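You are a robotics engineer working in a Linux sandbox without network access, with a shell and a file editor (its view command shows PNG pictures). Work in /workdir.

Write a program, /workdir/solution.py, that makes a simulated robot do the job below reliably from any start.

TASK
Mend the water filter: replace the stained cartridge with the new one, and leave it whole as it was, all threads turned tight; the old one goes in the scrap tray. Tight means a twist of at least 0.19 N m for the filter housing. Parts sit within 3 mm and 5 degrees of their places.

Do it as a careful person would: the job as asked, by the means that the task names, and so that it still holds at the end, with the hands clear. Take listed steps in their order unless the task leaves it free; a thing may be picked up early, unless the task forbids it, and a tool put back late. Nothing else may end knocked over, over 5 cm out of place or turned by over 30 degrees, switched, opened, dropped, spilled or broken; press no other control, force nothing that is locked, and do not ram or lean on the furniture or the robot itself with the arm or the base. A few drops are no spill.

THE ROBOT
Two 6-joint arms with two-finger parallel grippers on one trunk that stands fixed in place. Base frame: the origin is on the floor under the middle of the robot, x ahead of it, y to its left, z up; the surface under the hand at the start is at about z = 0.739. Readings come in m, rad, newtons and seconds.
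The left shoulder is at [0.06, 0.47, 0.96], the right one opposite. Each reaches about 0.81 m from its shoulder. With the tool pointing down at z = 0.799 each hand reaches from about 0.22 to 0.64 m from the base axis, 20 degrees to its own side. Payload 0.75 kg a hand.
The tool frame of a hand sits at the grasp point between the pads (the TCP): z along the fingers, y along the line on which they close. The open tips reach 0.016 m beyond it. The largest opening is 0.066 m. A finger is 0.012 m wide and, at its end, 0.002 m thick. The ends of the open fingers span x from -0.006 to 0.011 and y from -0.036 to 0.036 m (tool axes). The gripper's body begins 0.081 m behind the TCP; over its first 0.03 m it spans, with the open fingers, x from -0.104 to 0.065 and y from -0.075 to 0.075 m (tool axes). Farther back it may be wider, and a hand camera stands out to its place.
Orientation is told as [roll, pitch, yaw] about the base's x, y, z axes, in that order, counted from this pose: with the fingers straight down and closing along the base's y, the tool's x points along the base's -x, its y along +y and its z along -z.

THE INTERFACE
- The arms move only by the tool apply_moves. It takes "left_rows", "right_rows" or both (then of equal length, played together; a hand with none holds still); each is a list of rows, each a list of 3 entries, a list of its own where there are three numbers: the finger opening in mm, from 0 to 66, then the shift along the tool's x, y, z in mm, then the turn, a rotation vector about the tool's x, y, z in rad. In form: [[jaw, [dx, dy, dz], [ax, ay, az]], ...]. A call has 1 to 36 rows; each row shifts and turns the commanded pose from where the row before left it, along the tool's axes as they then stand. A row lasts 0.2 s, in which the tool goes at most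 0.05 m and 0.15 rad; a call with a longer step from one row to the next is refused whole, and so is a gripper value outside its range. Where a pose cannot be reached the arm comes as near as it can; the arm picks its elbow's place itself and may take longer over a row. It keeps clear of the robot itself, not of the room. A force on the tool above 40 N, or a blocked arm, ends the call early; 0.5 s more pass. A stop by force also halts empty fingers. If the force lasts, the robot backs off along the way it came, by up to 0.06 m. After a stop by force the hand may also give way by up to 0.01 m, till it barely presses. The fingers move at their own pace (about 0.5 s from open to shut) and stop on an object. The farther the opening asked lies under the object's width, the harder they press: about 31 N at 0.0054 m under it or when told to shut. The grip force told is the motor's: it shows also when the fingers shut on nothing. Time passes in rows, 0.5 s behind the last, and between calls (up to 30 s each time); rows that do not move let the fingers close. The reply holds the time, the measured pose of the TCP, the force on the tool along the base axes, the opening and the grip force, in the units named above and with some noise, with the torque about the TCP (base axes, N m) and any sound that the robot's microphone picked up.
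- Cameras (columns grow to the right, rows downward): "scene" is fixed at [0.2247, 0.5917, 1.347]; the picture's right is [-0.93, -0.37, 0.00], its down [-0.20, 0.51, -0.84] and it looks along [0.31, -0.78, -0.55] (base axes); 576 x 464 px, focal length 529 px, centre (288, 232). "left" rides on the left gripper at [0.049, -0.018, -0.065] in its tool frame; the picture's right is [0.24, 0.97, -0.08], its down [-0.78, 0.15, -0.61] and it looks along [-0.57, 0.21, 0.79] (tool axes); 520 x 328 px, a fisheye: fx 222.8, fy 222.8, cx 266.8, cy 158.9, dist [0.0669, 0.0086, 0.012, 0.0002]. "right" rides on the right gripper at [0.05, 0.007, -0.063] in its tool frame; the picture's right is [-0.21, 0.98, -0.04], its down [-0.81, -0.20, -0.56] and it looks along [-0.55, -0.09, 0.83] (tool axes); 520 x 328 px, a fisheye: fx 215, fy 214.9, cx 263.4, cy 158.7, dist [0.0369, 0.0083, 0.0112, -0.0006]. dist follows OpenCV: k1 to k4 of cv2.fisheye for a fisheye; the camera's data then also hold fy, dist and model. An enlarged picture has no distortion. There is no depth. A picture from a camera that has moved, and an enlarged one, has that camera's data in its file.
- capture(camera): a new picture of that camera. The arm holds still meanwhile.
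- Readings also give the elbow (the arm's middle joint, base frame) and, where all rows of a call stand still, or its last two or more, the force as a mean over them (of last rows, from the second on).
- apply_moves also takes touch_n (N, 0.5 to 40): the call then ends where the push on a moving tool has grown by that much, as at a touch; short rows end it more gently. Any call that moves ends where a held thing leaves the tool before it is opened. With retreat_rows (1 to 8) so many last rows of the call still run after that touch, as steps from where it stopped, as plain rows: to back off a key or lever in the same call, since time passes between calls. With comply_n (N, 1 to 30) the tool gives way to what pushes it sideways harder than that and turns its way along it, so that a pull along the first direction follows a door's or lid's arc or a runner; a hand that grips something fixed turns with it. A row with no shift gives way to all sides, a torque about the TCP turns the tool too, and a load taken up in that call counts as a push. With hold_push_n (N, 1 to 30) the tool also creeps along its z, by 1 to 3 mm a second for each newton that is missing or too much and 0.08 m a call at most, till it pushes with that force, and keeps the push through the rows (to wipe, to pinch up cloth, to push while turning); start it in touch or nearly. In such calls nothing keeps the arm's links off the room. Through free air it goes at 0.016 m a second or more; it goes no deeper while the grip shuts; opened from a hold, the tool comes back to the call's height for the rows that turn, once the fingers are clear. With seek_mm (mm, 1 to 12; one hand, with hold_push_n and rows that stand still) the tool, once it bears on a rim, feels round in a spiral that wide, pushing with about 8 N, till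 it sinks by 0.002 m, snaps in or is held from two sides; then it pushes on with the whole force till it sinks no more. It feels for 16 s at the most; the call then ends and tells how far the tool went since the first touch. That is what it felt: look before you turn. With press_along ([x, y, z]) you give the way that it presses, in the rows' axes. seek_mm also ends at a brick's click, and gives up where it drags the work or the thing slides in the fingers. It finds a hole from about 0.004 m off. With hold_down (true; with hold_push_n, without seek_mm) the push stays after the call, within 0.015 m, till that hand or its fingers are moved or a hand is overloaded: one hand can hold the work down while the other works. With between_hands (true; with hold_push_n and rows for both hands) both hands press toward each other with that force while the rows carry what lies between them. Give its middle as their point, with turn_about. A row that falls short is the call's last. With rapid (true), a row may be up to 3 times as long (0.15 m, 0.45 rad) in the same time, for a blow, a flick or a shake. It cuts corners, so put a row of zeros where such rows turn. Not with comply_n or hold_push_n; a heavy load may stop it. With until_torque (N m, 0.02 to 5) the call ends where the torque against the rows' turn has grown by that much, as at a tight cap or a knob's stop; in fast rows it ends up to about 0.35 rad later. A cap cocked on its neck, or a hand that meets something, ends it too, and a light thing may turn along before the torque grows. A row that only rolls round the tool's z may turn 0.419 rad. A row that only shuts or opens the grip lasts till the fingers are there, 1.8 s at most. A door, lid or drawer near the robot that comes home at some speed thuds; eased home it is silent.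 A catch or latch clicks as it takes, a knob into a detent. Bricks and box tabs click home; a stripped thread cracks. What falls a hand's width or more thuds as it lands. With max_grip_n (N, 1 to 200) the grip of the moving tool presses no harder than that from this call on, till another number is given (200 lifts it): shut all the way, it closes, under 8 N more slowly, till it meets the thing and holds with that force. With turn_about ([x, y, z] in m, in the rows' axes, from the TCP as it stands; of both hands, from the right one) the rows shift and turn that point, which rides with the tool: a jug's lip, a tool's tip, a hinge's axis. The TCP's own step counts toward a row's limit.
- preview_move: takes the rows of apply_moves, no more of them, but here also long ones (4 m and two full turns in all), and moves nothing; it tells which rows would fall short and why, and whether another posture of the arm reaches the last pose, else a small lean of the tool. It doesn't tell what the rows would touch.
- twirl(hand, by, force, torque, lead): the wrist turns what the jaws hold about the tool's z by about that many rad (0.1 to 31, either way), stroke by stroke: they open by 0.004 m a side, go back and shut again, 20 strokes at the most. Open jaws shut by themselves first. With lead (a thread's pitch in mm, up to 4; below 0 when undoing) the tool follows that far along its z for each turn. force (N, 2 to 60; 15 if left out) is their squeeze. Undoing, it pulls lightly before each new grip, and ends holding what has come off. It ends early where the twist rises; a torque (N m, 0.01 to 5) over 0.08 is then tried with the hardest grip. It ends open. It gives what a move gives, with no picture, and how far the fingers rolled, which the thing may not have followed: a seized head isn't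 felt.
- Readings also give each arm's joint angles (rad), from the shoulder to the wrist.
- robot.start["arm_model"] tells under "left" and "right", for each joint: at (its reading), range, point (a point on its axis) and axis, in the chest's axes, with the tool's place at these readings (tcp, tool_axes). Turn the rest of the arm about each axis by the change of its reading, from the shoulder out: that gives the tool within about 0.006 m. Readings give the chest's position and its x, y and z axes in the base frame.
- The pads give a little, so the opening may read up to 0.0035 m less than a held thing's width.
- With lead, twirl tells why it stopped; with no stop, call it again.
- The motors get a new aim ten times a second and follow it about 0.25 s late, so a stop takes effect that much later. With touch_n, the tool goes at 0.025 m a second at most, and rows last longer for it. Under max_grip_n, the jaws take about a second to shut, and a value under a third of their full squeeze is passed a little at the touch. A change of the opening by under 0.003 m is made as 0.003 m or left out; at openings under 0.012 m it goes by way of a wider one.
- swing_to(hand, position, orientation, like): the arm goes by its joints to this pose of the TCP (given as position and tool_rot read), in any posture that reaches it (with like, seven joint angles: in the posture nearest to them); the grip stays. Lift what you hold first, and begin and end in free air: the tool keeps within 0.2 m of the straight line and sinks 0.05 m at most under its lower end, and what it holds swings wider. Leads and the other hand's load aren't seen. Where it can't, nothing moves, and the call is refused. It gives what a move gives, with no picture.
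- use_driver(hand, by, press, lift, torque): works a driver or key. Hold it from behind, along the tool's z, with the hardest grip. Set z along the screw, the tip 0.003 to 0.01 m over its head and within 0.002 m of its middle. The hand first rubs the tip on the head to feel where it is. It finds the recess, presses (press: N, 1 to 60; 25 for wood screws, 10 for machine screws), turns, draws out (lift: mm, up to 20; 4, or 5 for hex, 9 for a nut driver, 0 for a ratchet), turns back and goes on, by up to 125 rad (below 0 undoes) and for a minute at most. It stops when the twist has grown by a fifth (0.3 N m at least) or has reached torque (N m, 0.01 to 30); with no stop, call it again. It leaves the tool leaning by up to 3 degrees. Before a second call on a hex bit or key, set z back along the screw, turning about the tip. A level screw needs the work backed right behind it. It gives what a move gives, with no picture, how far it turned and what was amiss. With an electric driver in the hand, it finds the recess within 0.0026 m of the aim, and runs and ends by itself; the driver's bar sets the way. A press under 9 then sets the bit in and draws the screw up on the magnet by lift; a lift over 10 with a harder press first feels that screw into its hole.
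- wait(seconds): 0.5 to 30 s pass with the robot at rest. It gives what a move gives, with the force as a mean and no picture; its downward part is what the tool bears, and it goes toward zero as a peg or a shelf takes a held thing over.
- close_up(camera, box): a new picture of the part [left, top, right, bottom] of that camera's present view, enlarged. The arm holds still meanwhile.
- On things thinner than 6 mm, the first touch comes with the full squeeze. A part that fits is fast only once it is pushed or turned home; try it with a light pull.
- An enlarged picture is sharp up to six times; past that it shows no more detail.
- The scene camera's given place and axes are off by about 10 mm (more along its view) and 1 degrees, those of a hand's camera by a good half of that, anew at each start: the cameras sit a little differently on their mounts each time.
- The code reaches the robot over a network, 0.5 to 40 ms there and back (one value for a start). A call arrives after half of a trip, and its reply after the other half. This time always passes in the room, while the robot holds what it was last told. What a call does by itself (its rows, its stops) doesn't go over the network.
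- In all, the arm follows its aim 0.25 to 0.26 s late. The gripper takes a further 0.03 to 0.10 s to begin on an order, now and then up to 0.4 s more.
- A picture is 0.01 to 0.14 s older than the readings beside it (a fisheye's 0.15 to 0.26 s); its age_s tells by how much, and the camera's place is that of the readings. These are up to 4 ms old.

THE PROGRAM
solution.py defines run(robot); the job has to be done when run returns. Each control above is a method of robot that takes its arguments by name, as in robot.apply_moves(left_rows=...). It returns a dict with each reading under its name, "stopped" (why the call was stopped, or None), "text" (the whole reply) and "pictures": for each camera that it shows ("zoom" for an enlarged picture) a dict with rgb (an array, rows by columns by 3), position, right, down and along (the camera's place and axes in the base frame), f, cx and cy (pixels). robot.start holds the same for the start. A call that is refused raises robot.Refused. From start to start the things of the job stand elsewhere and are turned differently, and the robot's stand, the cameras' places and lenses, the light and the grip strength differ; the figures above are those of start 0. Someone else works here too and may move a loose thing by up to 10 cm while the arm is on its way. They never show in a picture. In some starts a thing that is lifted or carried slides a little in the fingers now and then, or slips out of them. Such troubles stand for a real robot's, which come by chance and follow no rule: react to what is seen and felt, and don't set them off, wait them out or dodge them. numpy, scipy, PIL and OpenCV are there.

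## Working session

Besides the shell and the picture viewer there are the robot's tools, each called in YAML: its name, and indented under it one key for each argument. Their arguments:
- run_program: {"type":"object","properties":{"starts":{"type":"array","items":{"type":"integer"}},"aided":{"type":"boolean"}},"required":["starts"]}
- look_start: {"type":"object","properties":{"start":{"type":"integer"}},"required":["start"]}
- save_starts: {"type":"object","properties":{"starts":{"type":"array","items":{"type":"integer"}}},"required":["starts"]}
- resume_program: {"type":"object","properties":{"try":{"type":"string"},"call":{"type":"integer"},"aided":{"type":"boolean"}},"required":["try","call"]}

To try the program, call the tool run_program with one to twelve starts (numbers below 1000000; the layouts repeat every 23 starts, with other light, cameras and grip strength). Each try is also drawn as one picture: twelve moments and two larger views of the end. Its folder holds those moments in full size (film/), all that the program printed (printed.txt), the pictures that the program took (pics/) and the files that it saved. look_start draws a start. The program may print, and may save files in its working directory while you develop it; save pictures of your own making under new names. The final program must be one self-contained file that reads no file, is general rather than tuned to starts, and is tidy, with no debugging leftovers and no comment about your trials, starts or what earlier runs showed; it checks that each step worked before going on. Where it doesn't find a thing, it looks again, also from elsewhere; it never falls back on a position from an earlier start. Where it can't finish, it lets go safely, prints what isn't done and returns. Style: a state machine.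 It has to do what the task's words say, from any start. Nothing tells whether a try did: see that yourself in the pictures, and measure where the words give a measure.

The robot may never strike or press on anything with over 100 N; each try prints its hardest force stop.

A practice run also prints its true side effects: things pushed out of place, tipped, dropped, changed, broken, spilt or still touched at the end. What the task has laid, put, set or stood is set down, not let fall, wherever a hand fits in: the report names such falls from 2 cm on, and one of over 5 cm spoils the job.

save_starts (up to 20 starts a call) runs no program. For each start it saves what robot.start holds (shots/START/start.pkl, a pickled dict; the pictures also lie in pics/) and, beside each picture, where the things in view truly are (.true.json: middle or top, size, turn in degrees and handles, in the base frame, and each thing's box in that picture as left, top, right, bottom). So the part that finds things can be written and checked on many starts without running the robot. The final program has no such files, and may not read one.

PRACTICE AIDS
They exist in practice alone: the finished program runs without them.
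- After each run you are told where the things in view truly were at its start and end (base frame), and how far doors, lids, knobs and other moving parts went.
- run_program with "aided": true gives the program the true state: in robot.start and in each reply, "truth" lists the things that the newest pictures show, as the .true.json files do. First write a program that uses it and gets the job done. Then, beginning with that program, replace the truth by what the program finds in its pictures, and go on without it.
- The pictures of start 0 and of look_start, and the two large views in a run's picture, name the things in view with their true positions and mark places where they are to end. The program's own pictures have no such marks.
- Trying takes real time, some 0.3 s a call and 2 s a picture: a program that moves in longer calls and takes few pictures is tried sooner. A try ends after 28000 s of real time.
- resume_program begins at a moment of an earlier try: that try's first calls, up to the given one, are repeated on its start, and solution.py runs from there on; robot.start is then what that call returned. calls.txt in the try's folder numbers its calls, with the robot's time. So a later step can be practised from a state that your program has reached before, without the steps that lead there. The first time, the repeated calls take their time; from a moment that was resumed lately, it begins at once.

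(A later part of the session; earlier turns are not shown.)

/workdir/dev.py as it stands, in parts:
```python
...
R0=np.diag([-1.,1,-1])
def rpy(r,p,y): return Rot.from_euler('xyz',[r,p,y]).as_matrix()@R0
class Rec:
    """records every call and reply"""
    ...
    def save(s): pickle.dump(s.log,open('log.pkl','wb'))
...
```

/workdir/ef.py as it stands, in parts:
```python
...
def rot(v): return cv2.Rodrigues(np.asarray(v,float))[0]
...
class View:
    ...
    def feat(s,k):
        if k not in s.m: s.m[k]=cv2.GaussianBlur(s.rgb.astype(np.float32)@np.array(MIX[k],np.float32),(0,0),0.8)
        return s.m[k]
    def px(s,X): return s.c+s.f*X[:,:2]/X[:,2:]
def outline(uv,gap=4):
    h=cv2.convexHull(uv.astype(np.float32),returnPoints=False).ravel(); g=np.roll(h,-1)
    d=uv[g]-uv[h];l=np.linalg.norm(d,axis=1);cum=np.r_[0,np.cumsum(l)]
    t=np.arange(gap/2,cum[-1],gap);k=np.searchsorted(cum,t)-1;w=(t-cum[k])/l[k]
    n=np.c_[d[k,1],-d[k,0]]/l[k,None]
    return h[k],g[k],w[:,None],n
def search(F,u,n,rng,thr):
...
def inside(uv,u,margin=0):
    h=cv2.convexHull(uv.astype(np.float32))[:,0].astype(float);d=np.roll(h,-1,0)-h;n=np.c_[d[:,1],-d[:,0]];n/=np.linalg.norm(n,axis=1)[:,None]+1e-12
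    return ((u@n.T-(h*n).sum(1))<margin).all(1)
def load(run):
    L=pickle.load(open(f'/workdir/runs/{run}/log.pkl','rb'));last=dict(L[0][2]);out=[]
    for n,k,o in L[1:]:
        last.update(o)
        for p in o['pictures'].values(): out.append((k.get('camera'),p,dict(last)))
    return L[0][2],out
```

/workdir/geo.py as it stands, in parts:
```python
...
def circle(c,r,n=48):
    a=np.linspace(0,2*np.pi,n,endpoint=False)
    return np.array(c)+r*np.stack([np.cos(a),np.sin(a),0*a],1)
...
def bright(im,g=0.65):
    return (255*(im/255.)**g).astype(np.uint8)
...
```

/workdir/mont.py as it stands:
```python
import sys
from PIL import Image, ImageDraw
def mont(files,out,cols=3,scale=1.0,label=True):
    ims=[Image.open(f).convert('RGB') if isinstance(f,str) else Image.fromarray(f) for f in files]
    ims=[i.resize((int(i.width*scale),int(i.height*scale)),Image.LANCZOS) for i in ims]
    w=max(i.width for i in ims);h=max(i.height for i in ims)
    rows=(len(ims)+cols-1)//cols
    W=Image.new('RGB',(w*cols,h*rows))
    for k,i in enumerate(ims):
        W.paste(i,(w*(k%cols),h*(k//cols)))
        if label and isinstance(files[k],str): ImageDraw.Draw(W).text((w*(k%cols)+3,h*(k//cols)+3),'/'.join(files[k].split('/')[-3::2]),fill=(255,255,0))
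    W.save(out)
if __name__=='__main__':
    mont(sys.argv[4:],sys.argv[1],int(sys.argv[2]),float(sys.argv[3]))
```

View /tmp/a.png

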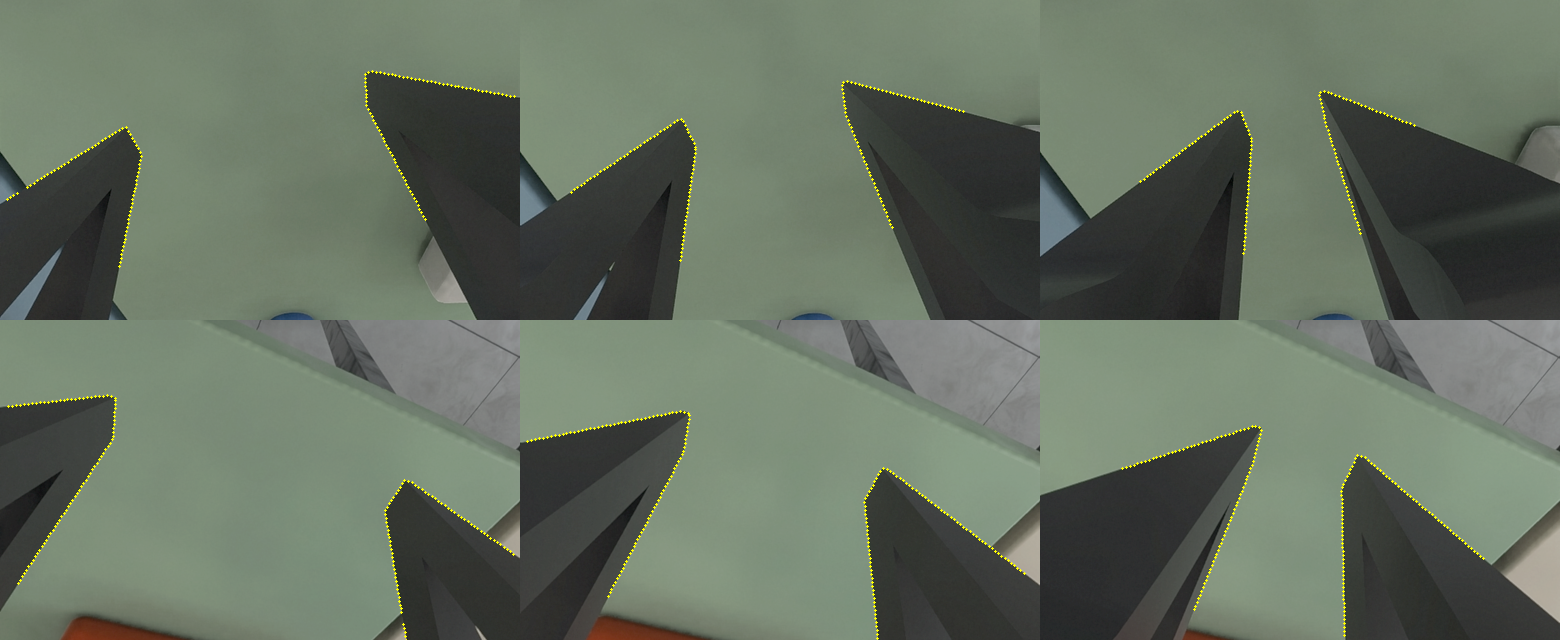

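```bash
cd /workdir; cat >> ef.py <<'E'
def finger(o,sg,back=1.0):
    V=np.array([[-2,0,16],[8,0,16],[8,1.72,16],[-2,1.72,16],[-13.1,3,-15],[14,3,-15],[14,15.55,-15],[-13.1,15.55,-15]])
    V[4:]=V[:4]+back*(V[4:]-V[:4]);V[:,1]=(V[:,1]+o/2)*sg; return V
def lathe(prof,n=60):
    a=np.linspace(0,2*np.pi,n,endpoint=False)
    return np.concatenate([np.c_[r*np.cos(a),r*np.sin(a),np.full(n,z)] for r,z in prof])
def block(x1,x2,w,r,prof):
    out=[]
    for ins,z in prof:
        for k,(cx,cy) in enumerate(((x2-r,w-r),(x1+r,w-r),(x1+r,r-w),(x2-r,r-w))):
            a=(k+np.linspace(0,1,6))*np.pi/2
            out.append(np.c_[cx+(r-ins)*np.cos(a),cy+(r-ins)*np.sin(a),np.full(6,z)])
    return np.concatenate(out)
def shift_search(v,items,rng,step=2):
    t=np.arange(-rng,rng+1,step);S=np.zeros((len(t),len(t)))
    for k,u,n in items:
        F=cv2.GaussianBlur(v.feat(k),(0,0),2);gy,gx=np.gradient(F)
        X=np.clip(np.round(u[:,0,None,None]+t[None,None,:]).astype(int),0,F.shape[1]-1);Y=np.clip(np.round(u[:,1,None,None]+t[None,:,None]).astype(int),0,F.shape[0]-1)
        S+=np.clip(-(gx[Y,X]*n[:,0,None,None]+gy[Y,X]*n[:,1,None,None]),0,3).sum(0)
    i,j=np.unravel_index(S.argmax(),S.shape);return np.array([t[j],t[i]])
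def mount(v,l,side):
    from scipy.optimize import least_squares
    Rt=rpy(*l[side+'_tool_rot']);C0=1000*Rt.T@(v.C-l[side+'_position']);R0=Rt.T@v.R;o=1000*l[side+'_opening'];x=np.zeros(6)
    for rng in (30,20,10,5,3,2):
        O=[]
        for sg in (1,-1):
            V=finger(o,sg);uv=v.px((V-C0-x[:3])@rot(x[3:])@R0);i,j,w,n=outline(uv)
            u=uv[i]*(1-w)+uv[j]*w;off,ok,_=search(v.feat('dark'),u,n,rng,10);ok&=(i<4)|(j<4)
            O.append((V,i[ok],j[ok],w[ok],n[ok],(u+off[:,None]*n)[ok]))
        def f(x):
            r=[]
            for V,i,j,w,n,e in O:
                uv=v.px((V-C0-x[:3])@rot(x[3:])@R0);r.append(((uv[i]*(1-w)+uv[j]*w-e)*n).sum(1)/(rng/6))
            return np.r_[np.concatenate(r),x/[8,8,8,.005,.005,.005]]
        x=least_squares(f,x,loss='cauchy',x_scale='jac').x
    return C0+x[:3],rot(x[3:])@R0
E
cat > fitbase.py <<'E'
from ef import *
from scipy.optimize import least_squares
from scipy.sparse import lil_matrix
from mont import mont
np.set_printoptions(precision=2,suppress=True,linewidth=170)
names='x1 x2 w r bev zb rt ch ht rc hc ztop bev0'.split()
sh0=np.array([-125,50,57,7,2,33,28,2,12,29.5,12,163.3,2])
def parts(sh):
    x1,x2,w,r,bev,zb,rt,ch,ht,rc,hc,ztop,bev0=sh
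    return [('white',block(x1,x2,w,r,[(bev0,0),(0,bev0),(0,zb-bev),(bev,zb)])),('blue',lathe([(rt-ch,ztop),(rt,ztop-ch),(rt,ztop-ht)])),('blue',lathe([(rc,33.3),(rc,33.3+hc)]))]
D=[]
for s in (4,0,2,11):
    st,P=load(f'005_start{s}');T={t['name']:t for t in st['truth']};h=T['filter housing'];f=T['water filter']
    sc=(f['size'][0]+f['size'][2]+h['size'][2])/(0.2295+0.191+0.130)
    Rf=rot([0,0,np.radians(f['yaw'])]);o=np.array([*h['centre'][:2],f['foot_top_z'][0]])
    Cm,Rm=mount(View(P[0][1]),P[0][2],'right')
    for c,p,l in P[8:]:
        v=View(p);fg=[v.px((finger(66,sg,1.8)-Cm)@Rm) for sg in (1,-1)]
        D.append([v,Rf.T@(v.C-o)*1000/sc,Rf.T@v.R,fg])
K=len(sh0)
def samples(d,sh,y):
    v,C,R,fg=d;out=[];PP=parts(sh);UV=[v.px((V-C-y[:3])@rot(y[3:])@R) for _,V in PP]
    for k,uv in enumerate(UV):
        i,j,w,n=outline(uv,5);u=uv[i]*(1-w)+uv[j]*w;ok=~inside(fg[0],u,4)&~inside(fg[1],u,4)
        if k==0: ok&=~inside(np.r_[UV[1],UV[2]],u,4)
        if k==1: ok&=(i<120)|(j<120)
        if k==2: ok&=((i<60)|(j<60))&~inside(UV[1],u,4)
        out.append((PP[k][0],u[ok],n[ok],i[ok],j[ok],w[ok]))
    return out
def obs(d,sh,y,rng):
    O=[]
    for k,(ft,u,n,i,j,w) in enumerate(samples(d,sh,y)):
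        if len(u)==0: continue
        off,ok,_=search(d[0].feat(ft),u,n,rng,5);O.append((k,i[ok],j[ok],w[ok],n[ok],(u+off[:,None]*n)[ok]))
    return O
def resid(d,PP,y,O):
    v,C,R,_=d;r=[]
    for k,i,j,w,n,e in O:
        uv=v.px((PP[k][1]-C-y[:3])@rot(y[3:])@R);r.append(((uv[i]*(1-w)+uv[j]*w-e)*n).sum(1))
    return np.concatenate(r)
for d in D:
    s=shift_search(d[0],[a[:3] for a in samples(d,sh0,np.zeros(6))],44)
    d[2]=d[2]@rot(np.array([s[1],-s[0],0])/d[0].f*.9)
sh=sh0.copy();Y=np.zeros((len(D),6))
for it,rng in enumerate((14,12,10,8,8,6,6,4,3,3,2,2)):
    O=[obs(d,sh,y,rng) for d,y in zip(D,Y)]
    for inner in range(4):
        N=K+Y.size;H=np.zeros((N,N));g=np.zeros(N);PP=parts(sh);PD=[parts(sh+1e-3*e) for e in np.eye(K)];allr=[]
        for m,(d,y,o) in enumerate(zip(D,Y,O)):
            r=resid(d,PP,y,o);J=np.array([(resid(d,p,y,o)-r)/1e-3 for p in PD]+[(resid(d,PP,y+1e-5*e,o)-r)/1e-5 for e in np.eye(6)]).T
            w=1/(1+(r/(rng/6))**2)/(rng/2)**2;ix=np.r_[np.arange(K),K+6*m+np.arange(6)];H[np.ix_(ix,ix)]+=J.T@(J*w[:,None]);g[ix]+=J.T@(w*r);allr.append(np.median(abs(r)))
        sg=np.r_[[5,5,5,3,1,.1,2,1,2,1,2,.01,1],np.tile([15,15,15,.05,.05,.05],len(D))]
        dx=-np.linalg.solve(H+np.diag(sg**-2.),g+np.r_[sh-sh0,Y.ravel()]/sg**2);sh=sh+dx[:K];Y+=dx[K:].reshape(-1,6)
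    print(rng,sh,np.median(allr))
print(dict(zip(names,np.round(sh,2).tolist())),np.array(allr))
ims=[]
for d,y in zip(D,Y):
    im=cv2.resize(bright(d[0].rgb),None,fx=2,fy=2,interpolation=cv2.INTER_CUBIC);U=np.concatenate([a[1] for a in samples(d,sh,y)])*2+.5
    for a in U: cv2.circle(im,tuple(np.round(a).astype(int)),1,(255,255,0),-1)
    c=((U.min(0)+U.max(0))/2).astype(int);ims.append(im[max(0,c[1]-280):c[1]+280,max(0,c[0]-290):c[0]+290])
mont([ims[i] for i in (5,10,15)],'/tmp/a.png',3,.9)
E
python3 fitbase.py
```

```text
14 [-127.49   55.35   57.47    6.52    2.57   32.99   28.82    2.07   11.87   29.08   12.    163.3     2.36] 0.2711777701340218
12 [-127.71   55.27   57.53    5.61    2.65   32.99   28.84    1.92   11.99   29.14   12.    163.3     2.47] 0.21707469149431385
10 [-127.93   55.29   57.59    5.5     2.81   32.99   28.87    1.92   12.     29.19   12.    163.3     2.71] 0.19301314691222388
8 [-128.13   55.3    57.68    5.52    2.96   32.99   28.89    1.91   12.     29.24   12.    163.3     2.82] 0.16983446183285494
8 [-128.13   55.3    57.68    5.5     2.96   32.99   28.89    1.91   12.     29.23   12.    163.3     2.8 ] 0.16618054315495867
6 [-128.38   55.34   57.79    5.61    3.17   32.99   28.91    1.9    12.     29.29   12.    163.3     3.09] 0.14895235071780621
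6 [-128.37   55.34   57.79    5.61    3.17   32.99   28.91    1.9    12.     29.29   12.    163.3     3.07] 0.1477819796955339
4 [-128.63   55.4    57.92    5.77    3.41   32.99   28.94    1.89   12.     29.35   12.    163.3     3.5 ] 0.13053715248755376
3 [-128.74   55.43   57.99    5.9     3.55   32.99   28.95    1.89   12.     29.37   12.    163.3     3.81] 0.12809338457987313
3 [-128.75   55.42   57.98    5.87    3.54   32.99   28.95    1.9    12.     29.37   12.    163.3     3.75] 0.12813964966291003
2 [-128.82   55.43   58.04    5.97    3.61   32.99   28.97    1.92   12.     29.37   12.    163.3     3.94] 0.11633319225205987
2 [-128.82   55.41   58.03    5.95    3.6    32.99   28.97    1.92   12.     29.37   12.    163.3     3.79] 0.11086918188264747
{'x1': -128.82, 'x2': 55.41, 'w': 58.03, 'r': 5.95, 'bev': 3.6, 'zb': 32.99, 'rt': 28.97, 'ch': 1.92, 'ht': 12.0, 'rc': 29.37, 'hc': 12.0, 'ztop': 163.3, 'bev0': 3.79} [0.1  0.09 0.1  0.09 0.18 0.11 0.08 0.13 0.14 0.09 0.14 0.12 0.21 0.11 0.09 0.11 0.1  0.11 0.11 0.1  0.13 0.09 0.1  0.17 0.17 0.17 0.1  0.13 0.1  0.16 0.12 0.13]
```

View /tmp/a.png

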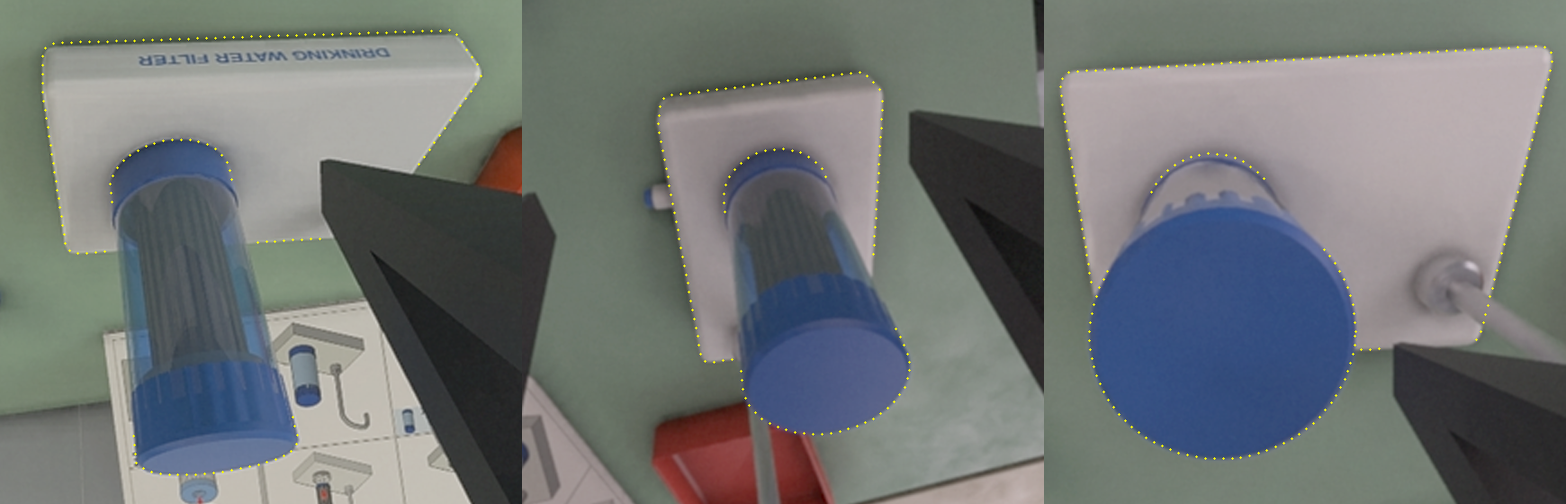

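```bash
mkdir -p /workdir/src; cd /workdir; cat > src/a_geom.py <<'E'
import itertools

import cv2
import numpy as np
from scipy.ndimage import map_coordinates
from scipy.optimize import least_squares
from scipy.spatial.transform import Rotation

# ---------------------------------------------------------------- geometry
# Lengths are in mm and angles in rad. A pose is a 4 x 4 matrix.

DEG = np.pi / 180
UP = np.array([0.0, 0.0, 1.0])
FINGERS_DOWN = np.diag([-1.0, 1.0, -1.0])
norm = np.linalg.norm
inv = np.linalg.inv


def rot(vector):
    return cv2.Rodrigues(np.asarray(vector, float))[0]


def rotvec(matrix):
    return Rotation.from_matrix(matrix).as_rotvec()


def pose(place=(0, 0, 0), axes=None):
    result = np.eye(4)
    result[:3, 3] = place
    if axes is not None:
        result[:3, :3] = axes
    return result


def carry(frame, points):
    return np.asarray(points, float) @ frame[:3, :3].T + frame[:3, 3]


def raised(frame, height):
    return pose(UP * height) @ frame


def unit(vector):
    return np.asarray(vector, float) / max(norm(vector), 1e-9)


def angle_between(a, b):
    return np.arctan2(norm(np.cross(a, b)), np.dot(a, b))


def swing(a, b):
    """The shortest rotation that takes direction a to direction b."""
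    return rot(unit(np.cross(a, b)) * angle_between(a, b))


def about(point, axes):
    """The rotation `axes` about `point`, as a pose."""
    return pose(point - axes @ point, axes)


def wrap(angle):
    return (angle + np.pi) % (2 * np.pi) - np.pi


def heading(angle):
    return np.array([np.cos(angle), np.sin(angle), 0.0])


def bearing(vector):
    return np.arctan2(vector[1], vector[0])


def pointing(yaw=0.0, lean=0.0):
    """Tool axes with the fingers down, then leaning out by `lean` towards `yaw`."""
    return rot(UP * yaw) @ rot([0, -lean, 0]) @ FINGERS_DOWN


def between(a, b, part):
    turn = rotvec(b[:3, :3] @ a[:3, :3].T)
    return pose(a[:3, 3] + part * (b[:3, 3] - a[:3, 3]), rot(part * turn) @ a[:3, :3])


E
cat > src/b_shapes.py <<'E'
# ------------------------------------------------------------------ shapes
# A shape is a list of convex pieces. The filter's parts share one size factor,
# which is measured. Round parts have their origin in the middle of their foot.


class Piece:
    """A convex piece of one colour; only the outline at its `crisp` corners is an edge."""

    def __init__(self, colour, corners, crisp=None):
        self.colour = colour
        self.corners = np.asarray(corners, float)
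        self.crisp = np.ones(len(corners), bool) if crisp is None else crisp(self.corners)


def lathe(*profile):
    angles = np.linspace(0, 2 * np.pi, 60, endpoint=False)
    return np.concatenate([np.c_[r * np.cos(angles), r * np.sin(angles), np.full(60, z)]
                           for r, z in profile])


def rounded_block(back, front, side, radius, *profile):
    centres = [(front - radius, side - radius), (back + radius, side - radius),
               (back + radius, radius - side), (front - radius, radius - side)]
    return np.array([(x, y, z) + (radius - inset) * heading((k + part) * np.pi / 2)
                     for inset, z in profile for k, (x, y) in enumerate(centres)
                     for part in np.linspace(0, 1, 6)])


def finger(opening, side, length=1.0):
    tip = np.array([[-2, 0, 16], [8, 0, 16], [8, 1.72, 16], [-2, 1.72, 16]])
    root = np.array([[-13.1, 3, -15], [14, 3, -15], [14, 15.55, -15], [-13.1, 15.55, -15]])
    return (np.r_[tip, tip + length * (root - tip)] + (0, opening / 2, 0)) * (1, side, 1)


DECK = 33.0
HOUSING_HEIGHT, HOUSING_RADIUS = 130.0, 29.0
CARTRIDGE_HEIGHT, CARTRIDGE_RADIUS = 106.8, 19.5

BLOCK = [Piece("white", rounded_block(-128.8, 55.4, 58.0, 6.0,
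                                      (3.7, 0), (0, 3.7), (0, DECK - 3.6), (3.6, DECK)))]
HOUSING = [Piece("blue", lathe((27.05, 130), (29, 128.1), (29, 118)), lambda c: c[:, 2] > 120),
           Piece("blue", lathe((29.4, 0), (29.4, 12)), lambda c: c[:, 2] < 1)]
CARTRIDGE = [Piece("blue", lathe((19.5, 106.8), (19.5, 100)), lambda c: c[:, 2] > 102),
             Piece("blue", lathe((19.5, 0), (19.5, 6.8)), lambda c: c[:, 2] < 1)]


def corners_of(shape):
    return np.concatenate([piece.corners for piece in shape])


def sized(size):
    return np.diag([size, size, size, 1.0])


E
cat > src/c_vision.py <<'E'
# ------------------------------------------------------------------ vision

COLOURS = {"blue": (-0.6, -0.4, 1.0), "dark": (-0.3, -0.4, -0.3),
           "white": (0.5, -1.0, 0.5), "red": (1.0, -1.0, 0.0)}


def within(polygon, pixels, margin):
    """Which pixels lie in the convex hull of `polygon`, widened by `margin`."""
    hull = cv2.convexHull(polygon.astype(np.float32))[:, 0].astype(float)
    sides = np.roll(hull, -1, 0) - hull
    normals = sides[:, ::-1] * (1, -1) / (norm(sides, axis=1)[:, None] + 1e-9)
    return (pixels @ normals.T - (hull * normals).sum(1) < margin).all(1)


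class Fit:
    """A fitted pose, with the share and the number of outline points that met an edge."""

    def __init__(self, frame, shares, counts):
        self.pose, self.shares, self.counts = frame, np.array(shares), np.array(counts)

    def good(self, share=0.6, count=8):
        return self.shares.min() >= share and self.counts.min() >= count


class View:
    """An undistorted picture, its camera's pose, and the things that hide parts of it."""

    def __init__(self, picture, camera=None):
        self.rgb = np.asarray(picture["rgb"], np.float32)
        self.focal = picture["f"]
        self.centre = np.array([picture["cx"], picture["cy"]]) - 0.5
        if camera is None:
            axes = np.array([picture["right"], picture["down"], picture["along"]]).T
            camera = pose(1000 * np.array(picture["position"]), rot(rotvec(axes)))
        self.camera = camera
        self.covers = []
        self._layers = {}

    def layer(self, colour, blur=0.8):
        if (colour, blur) not in self._layers:
            mixed = self.rgb @ np.array(COLOURS[colour], np.float32)
            self._layers[colour, blur] = cv2.GaussianBlur(mixed, (0, 0), blur)
        return self._layers[colour, blur]

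    def pixels(self, points):
        local = (points - self.camera[:3, 3]) @ self.camera[:3, :3]
        return self.centre + self.focal * local[..., :2] / np.maximum(local[..., 2:], 5.0)

    def shows(self, pixels, covers=()):
        seen = ((pixels > 4) & (pixels < np.array(self.rgb.shape[1::-1]) - 5)).all(1)
        for polygon in itertools.chain(self.covers, covers):
            seen &= ~within(polygon, pixels, 4)
        return seen

    @staticmethod
    def sample(layer, pixels):
        return map_coordinates(layer, [pixels[..., 1], pixels[..., 0]], order=1, mode="nearest")

    def outline(self, shape, frame, covers=(), gap=4.0):
        """For each piece, the visible points of its outline and their outward normals."""
        drawn = [self.pixels(carry(frame, piece.corners)) for piece in shape]
        result = []
        for piece, corners in zip(shape, drawn):
            first = cv2.convexHull(corners.astype(np.float32), returnPoints=False).ravel()
            second = np.roll(first, -1)
            sides = corners[second] - corners[first]
            lengths = norm(sides, axis=1) + 1e-9
            run = np.r_[0, np.cumsum(lengths)]
            step = max(gap, run[-1] / 600)
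            along = np.arange(step / 2, run[-1], step)
            k = np.searchsorted(run, along) - 1
            part = ((along - run[k]) / lengths[k])[:, None]
            points = piece.corners[first[k]] * (1 - part) + piece.corners[second[k]] * part
            normals = sides[k, ::-1] * (1, -1) / lengths[k, None]
            others = [other for other in drawn if other is not corners]
            keep = self.shows(self.pixels(carry(frame, points)), [*covers, *others])
            keep &= piece.crisp[first[k]] | piece.crisp[second[k]]
            result.append((points[keep], normals[keep]))
        return result

    def edges(self, colour, pixels, normals, reach):
        """How far along each normal the colour ends, and whether it clearly does."""
        steps = np.arange(-reach - 2, reach + 2.01, 0.5)
        across = np.array([-1.5, 0, 1.5])[:, None] * (normals[:, ::-1] * (-1, 1))[:, None, None]
        probes = pixels[:, None, None] + steps[:, None, None] * normals[:, None, None] + across
        profile = self.sample(self.layer(colour), probes).mean(2)
        drop = profile[:, :-6] - profile[:, 6:]
        rows = np.arange(len(pixels))
        k = np.clip(drop.argmax(1), 1, drop.shape[1] - 2)
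        before, peak, after = drop[rows, k - 1], drop[rows, k], drop[rows, k + 1]
        clear = (peak > 4) & (peak >= before) & (peak >= after)
        shift = 0.25 * (before - after) / np.minimum(before - 2 * peak + after, -1e-6)
        return np.where(clear, steps[k + 3] + shift, 0.0), clear

    def contrast(self, shape, frames, covers=()):
        """How well the outline meets edges at each of many poses near the first one."""
        frames = np.asarray(frames)
        total = np.zeros(len(frames))
        for piece, (points, normals) in zip(shape, self.outline(shape, frames[0], covers)):
            moved = points @ frames[:, :3, :3].transpose(0, 2, 1) + frames[:, None, :3, 3]
            pixels, layer = self.pixels(moved), self.layer(piece.colour, 1.5)
            drop = self.sample(layer, pixels - 2.5 * normals) - self.sample(layer, pixels + 2.5 * normals)
            total += np.clip(drop, 0, 12).sum(1) / (len(points) + 8)
        return total

    def slide(self, shape, frame, reach, covers=()):
        """The pose, shifted across the line of sight by up to `reach`, that fits best."""
        sight = carry(frame, corners_of(shape).mean(0)) - self.camera[:3, 3]
        axes = swing(UP, unit(sight) * np.sign(sight[2]))
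        count = min(int(reach / (2.5 * norm(sight) / self.focal)) + 1, 25)
        grid = np.linspace(-reach, reach, 2 * count + 1)
        frames = [frame] + [pose(axes @ (x, y, 0)) @ frame for x in grid for y in grid]
        return frames[self.contrast(shape, frames, covers).argmax()]

    def refine(self, shape, frame, covers=(), reaches=(10, 7, 5, 3, 2, 2), shift=20.0, tilt=4 * DEG):
        """Draws the outline onto the nearest edges; `shift` and `tilt` tell how far to trust `frame`."""
        pivot = carry(frame, corners_of(shape).mean(0))
        spread = np.r_[np.ones(3) * shift, np.ones(3) * tilt]

        def moved(change):
            change = change * spread
            return pose(change[:3]) @ about(pivot, rot(change[3:])) @ frame

        def measure(change, reach):
            found = []
            for piece, (points, normals) in zip(shape, self.outline(shape, moved(change), covers)):
                pixels = self.pixels(carry(moved(change), points))
                found.append((points, normals, pixels, *self.edges(piece.colour, pixels, normals, reach)))
            return found

        change = np.zeros(6)
        for reach in reaches:
            points, normals, pixels, offsets, clear = map(np.concatenate, zip(*measure(change, reach)))
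            for _ in range(3):
                misses = np.array([((self.pixels(carry(moved(change + nudge), points)) - pixels) * normals).sum(1)
                                   - offsets for nudge in np.r_[np.zeros((1, 6)), 1e-4 * np.eye(6)]])
                slopes = (misses[1:] - misses[0]) / 1e-4
                weights = clear / (1 + (5 * misses[0] / reach) ** 2) / (0.4 * reach) ** 2
                change = change - np.linalg.solve((slopes * weights) @ slopes.T + np.eye(6),
                                                  (slopes * weights) @ misses[0] + change)
        hits = [clear & (abs(offsets) < 1.0) for *_, offsets, clear in measure(change, 3)]
        return Fit(moved(change), [hit.sum() / max(len(hit), 1) for hit in hits], [hit.sum() for hit in hits])

    def plan(self, layer, height, area, step):
        """A layer as seen from straight above, had all of it the given height."""
        xs, ys = np.arange(area[0], area[1], step), np.arange(area[2], area[3], step)
        points = np.stack([*np.meshgrid(xs, ys, indexing="ij"), np.full((len(xs), len(ys)), height)], -1)
        pixels = self.pixels(points)
        seen = self.shows(pixels.reshape(-1, 2)).reshape(pixels.shape[:2])
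        return self.sample(layer, pixels), seen, points

    def discs(self, colour, radius, height, area, most=5):
        """The likeliest middles of level discs of about this radius and height."""
        step = radius / 12
        level, seen, points = self.plan(self.layer(colour), height, area, step)
        slopes = np.array(np.gradient(cv2.GaussianBlur(level, (0, 0), 0.8)))
        slopes = slopes * seen / (norm(slopes, axis=0) + 3)
        offsets = np.mgrid[-18:19, -18:19]
        distance = norm(offsets, axis=0) + 1e-9
        radii = np.arange(10.0, 15.1, 0.5)
        scores = []
        for r in radii:
            ring = np.exp(-(distance - r) ** 2)
            scores.append(-sum(cv2.filter2D(slope, -1, ring * offset / distance / ring.sum(),
                                            borderType=cv2.BORDER_CONSTANT)
                               for slope, offset in zip(slopes, offsets)))
        best, which = np.max(scores, 0), np.argmax(scores, 0)
        eye, found = self.camera[:3, 3], []
        while len(found) < most and best.max() > 0.2:
            at = np.unravel_index(best.argmax(), best.shape)
            found.append(eye + (points[at] - eye) * 12 / radii[which[at]])
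            best[norm(points - points[at], axis=2) < 0.6 * radius] = 0
        return found


def fit_standing(view, shape, size, top, lean=8 * DEG):
    """Fits an upright housing or cartridge whose top is seen at about `top`."""
    height = corners_of(shape)[:, 2].max()
    frame = pose(top - UP * height * size) @ sized(size)
    frame = view.refine(shape[:1], frame, reaches=(5, 3, 2), tilt=0.5 * DEG).pose
    top = carry(frame, UP * height)
    grid = np.linspace(-lean, lean, 21)
    frames = [frame] + [about(top, rot((x, y, 0))) @ frame for x in grid for y in grid]
    lid = view.pixels(carry(frame, shape[0].corners))
    frame = frames[view.contrast(shape[1:], frames, [lid]).argmax()]
    return view.refine(shape, frame, reaches=(4, 3, 2, 2))


def find_standing(view, shape, size, floor, area):
    """The best fit of an upright housing or cartridge in the area, or None."""
    radius, _, height = shape[0].corners.max(0) * size
    fits = [fit_standing(view, shape, size, top) for top in view.discs("blue", radius, floor + height, area)]
    fits = [fit for fit in fits if fit.good(0.6, 5)]
    return max(fits, key=lambda fit: fit.shares.sum() + 0.01 * fit.counts.sum(), default=None)


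def find_block(view, housing):
    """The best fit of the filter's block under a housing, or None."""
    covers = [view.pixels(carry(housing, corners_of(HOUSING)))]
    frames = [housing @ pose(-UP * DECK, rot(UP * yaw)) for yaw in np.arange(0, 360, 3) * DEG]
    scores = [view.contrast(BLOCK, [frame], covers)[0] for frame in frames]
    fits = [view.refine(BLOCK, frames[k], covers, shift=8.0) for k in np.argsort(scores)[-4:]]
    return max((fit for fit in fits if fit.good(0.6, 30)), key=lambda fit: fit.counts[0], default=None)


E
cat > src/d_arm.py <<'E'
# -------------------------------------------------------------------- arms

JOINTS = [0, 1, 3, 4, 5, 6]
OPEN = 66.0
WIDE_BOX, NEAR_BOX, FINGER_BOX = [80, 20, 460, 220], [125, 0, 425, 230], [130, 30, 390, 290]


class Trouble(Exception):
    """A step did not work."""


class Link:
    """Passes calls on to the robot and keeps the newest readings."""

    def __init__(self, robot):
        self.robot = robot
        self.readings = dict(robot.start)

    def call(self, name, **arguments):
        try:
            reply = getattr(self.robot, name)(**arguments)
        except self.robot.Refused as refusal:
            raise Trouble(f"{name} was refused: {refusal}") from refusal
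        self.readings.update(reply)
        return reply


class Arm:
    """One arm. `slack` is how far its joints truly stand from their readings."""

    def __init__(self, link, side):
        self.link, self.side = link, side
        model = link.readings["arm_model"][side]
        chest = pose(1000 * np.array(link.readings["chest position"]),
                     rot(rotvec(np.array(link.readings["chest axes"]).T)))
        self.zero = np.array(model["at"])[JOINTS]
        self.limits = np.array(model["range"])[JOINTS].T
        self.pivots = carry(chest, 1000 * np.array(model["point"])[JOINTS])
        self.axes = np.array([chest[:3, :3] @ unit(model["axis"][k]) for k in JOINTS])
        self.home = chest @ pose(1000 * np.array(model["tcp"]), rot(rotvec(np.array(model["tool_axes"]).T)))
        self.shoulder = self.pivots[1]
        self.slack = np.zeros(6)
        self.mount = None
        self.jaw = OPEN

    def read(self, name):
        return np.array(self.link.readings[f"{self.side}_{name}"], float)

    def opening(self):
        return 1000 * float(self.read("opening"))

    def forward(self, joints):
        """The tool's pose at these joint angles, and how it changes with each of them."""
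        frame, pivots, axes = np.eye(4), [], []
        for pivot, axis, angle in zip(self.pivots, self.axes, joints - self.zero):
            pivots.append(carry(frame, pivot))
            axes.append(frame[:3, :3] @ axis)
            frame = frame @ about(pivot, rot(axis * angle))
        frame = frame @ self.home
        return frame, np.c_[np.cross(axes, frame[:3, 3] - pivots), 200 * np.array(axes)].T

    def solve(self, goal, joints):
        """The joint angles near `joints` that bring the tool to `goal`, or next to it."""
        for _ in range(40):
            frame, slopes = self.forward(joints)
            miss = np.r_[goal[:3, 3] - frame[:3, 3], 200 * rotvec(goal[:3, :3] @ frame[:3, :3].T)]
            if norm(miss) < 0.01:
                break
            step = np.linalg.solve(slopes.T @ slopes + 10 * np.eye(6), slopes.T @ miss)
            joints = joints + step * min(1.0, 0.3 / abs(step).max())
            joints[2] = max(joints[2], 0.02)
        return joints

    def joints(self):
        axes = Rotation.from_euler("xyz", self.read("tool_rot")).as_matrix() @ FINGERS_DOWN
        return self.solve(pose(1000 * self.read("position"), axes), self.read("joint angles")[JOINTS])

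    def pose(self):
        return self.forward(self.joints() + self.slack)[0]

    def correct(self, true_pose):
        joints = self.joints()
        self.slack = self.solve(true_pose, joints + self.slack) - joints

    def route(self, goals, pace=25.0):
        """Joint readings along straight lines through the goals, a row apart."""
        route, here = [self.joints() + self.slack], self.pose()
        for goal in goals:
            turn = norm(rotvec(goal[:3, :3] @ here[:3, :3].T))
            count = int(max(norm(goal[:3, 3] - here[:3, 3]), 220 * turn) / pace) + 1
            for k in range(count):
                route.append(self.solve(between(here, goal, (k + 1) / count), route[-1]))
            here = goal
        return [joints - self.slack for joints in route]

    def follow(self, route, **options):
        frames = [self.forward(joints)[0] for joints in route]
        steps = [inv(a) @ b for a, b in zip(frames, frames[1:])]
        return self.play([[self.jaw, step[:3, 3].tolist(), rotvec(step[:3, :3]).tolist()] for step in steps],
                         **options)

    def play(self, rows, **options):
        for first in range(0, len(rows), 36):
            reply = self.link.call("apply_moves", **{f"{self.side}_rows": rows[first:first + 36]}, **options)
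            if reply["stopped"]:
                break
        return reply

    def move(self, *goals, pace=25.0, **options):
        return self.follow(self.route(goals, pace), **options)

    def stay(self, count=1, **options):
        return self.play([[self.jaw, [0, 0, 0], [0, 0, 0]]] * count, **options)

    def set_jaw(self, opening, **options):
        self.jaw = float(np.clip(opening, 0, OPEN))
        return self.stay(2, **options)

    def look(self, box=NEAR_BOX):
        picture = self.link.call("close_up", camera=self.side, box=box)["pictures"]["zoom"]
        if self.mount is None:
            return View(picture)
        hand = self.pose()
        view = View(picture, hand @ self.mount)
        view.covers = [view.pixels(carry(hand, finger(self.opening(), side, 1.8))) for side in (1, -1)]
        return view

    def find_camera(self):
        """Finds where the camera sits on the hand, from the outline of the open fingers."""
        view = self.look(FINGER_BOX)
        view.camera = inv(self.forward(self.joints())[0]) @ view.camera
        shape = [Piece("dark", finger(self.opening(), side), lambda c: c[:, 2] > 0) for side in (1, -1)]
        sight = unit(UP * 16 - view.camera[:3, 3])
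        fits = [view.refine(shape, view.slide(shape, pose(depth * sight), 12.0),
                            reaches=(14, 10, 6, 3, 2, 2), shift=8.0, tilt=0.4 * DEG) for depth in (0, -9, 9)]
        best = max(fits, key=lambda fit: fit.shares.sum())
        if best.good(0.6, 25):
            self.mount = inv(best.pose) @ view.camera
        return self.mount is not None


E
cat > build.sh <<'E'
#!/bin/bash
cd /workdir; cat src/[a-z]_*.py > core.py
E
chmod +x build.sh; ./build.sh
cat > solution.py <<'E'
import sys; sys.path.insert(0,'/workdir')
from dev import Rec
from core import *
def run(robot):
    rb=Rec(robot); link=Link(rb); A=Arm(link,'right'); L=Arm(link,'left')
    L.move(pose((340,220,1060),pointing(-0.3,0.3)))
    A.move(pose((330,-220,1080),pointing(0,0.3)))
    print(A.find_camera(),L.find_camera())
    A.look(WIDE_BOX); L.look(WIDE_BOX); rb.capture(camera='scene')
    rb.save()
E
```

```text
(no output)
```

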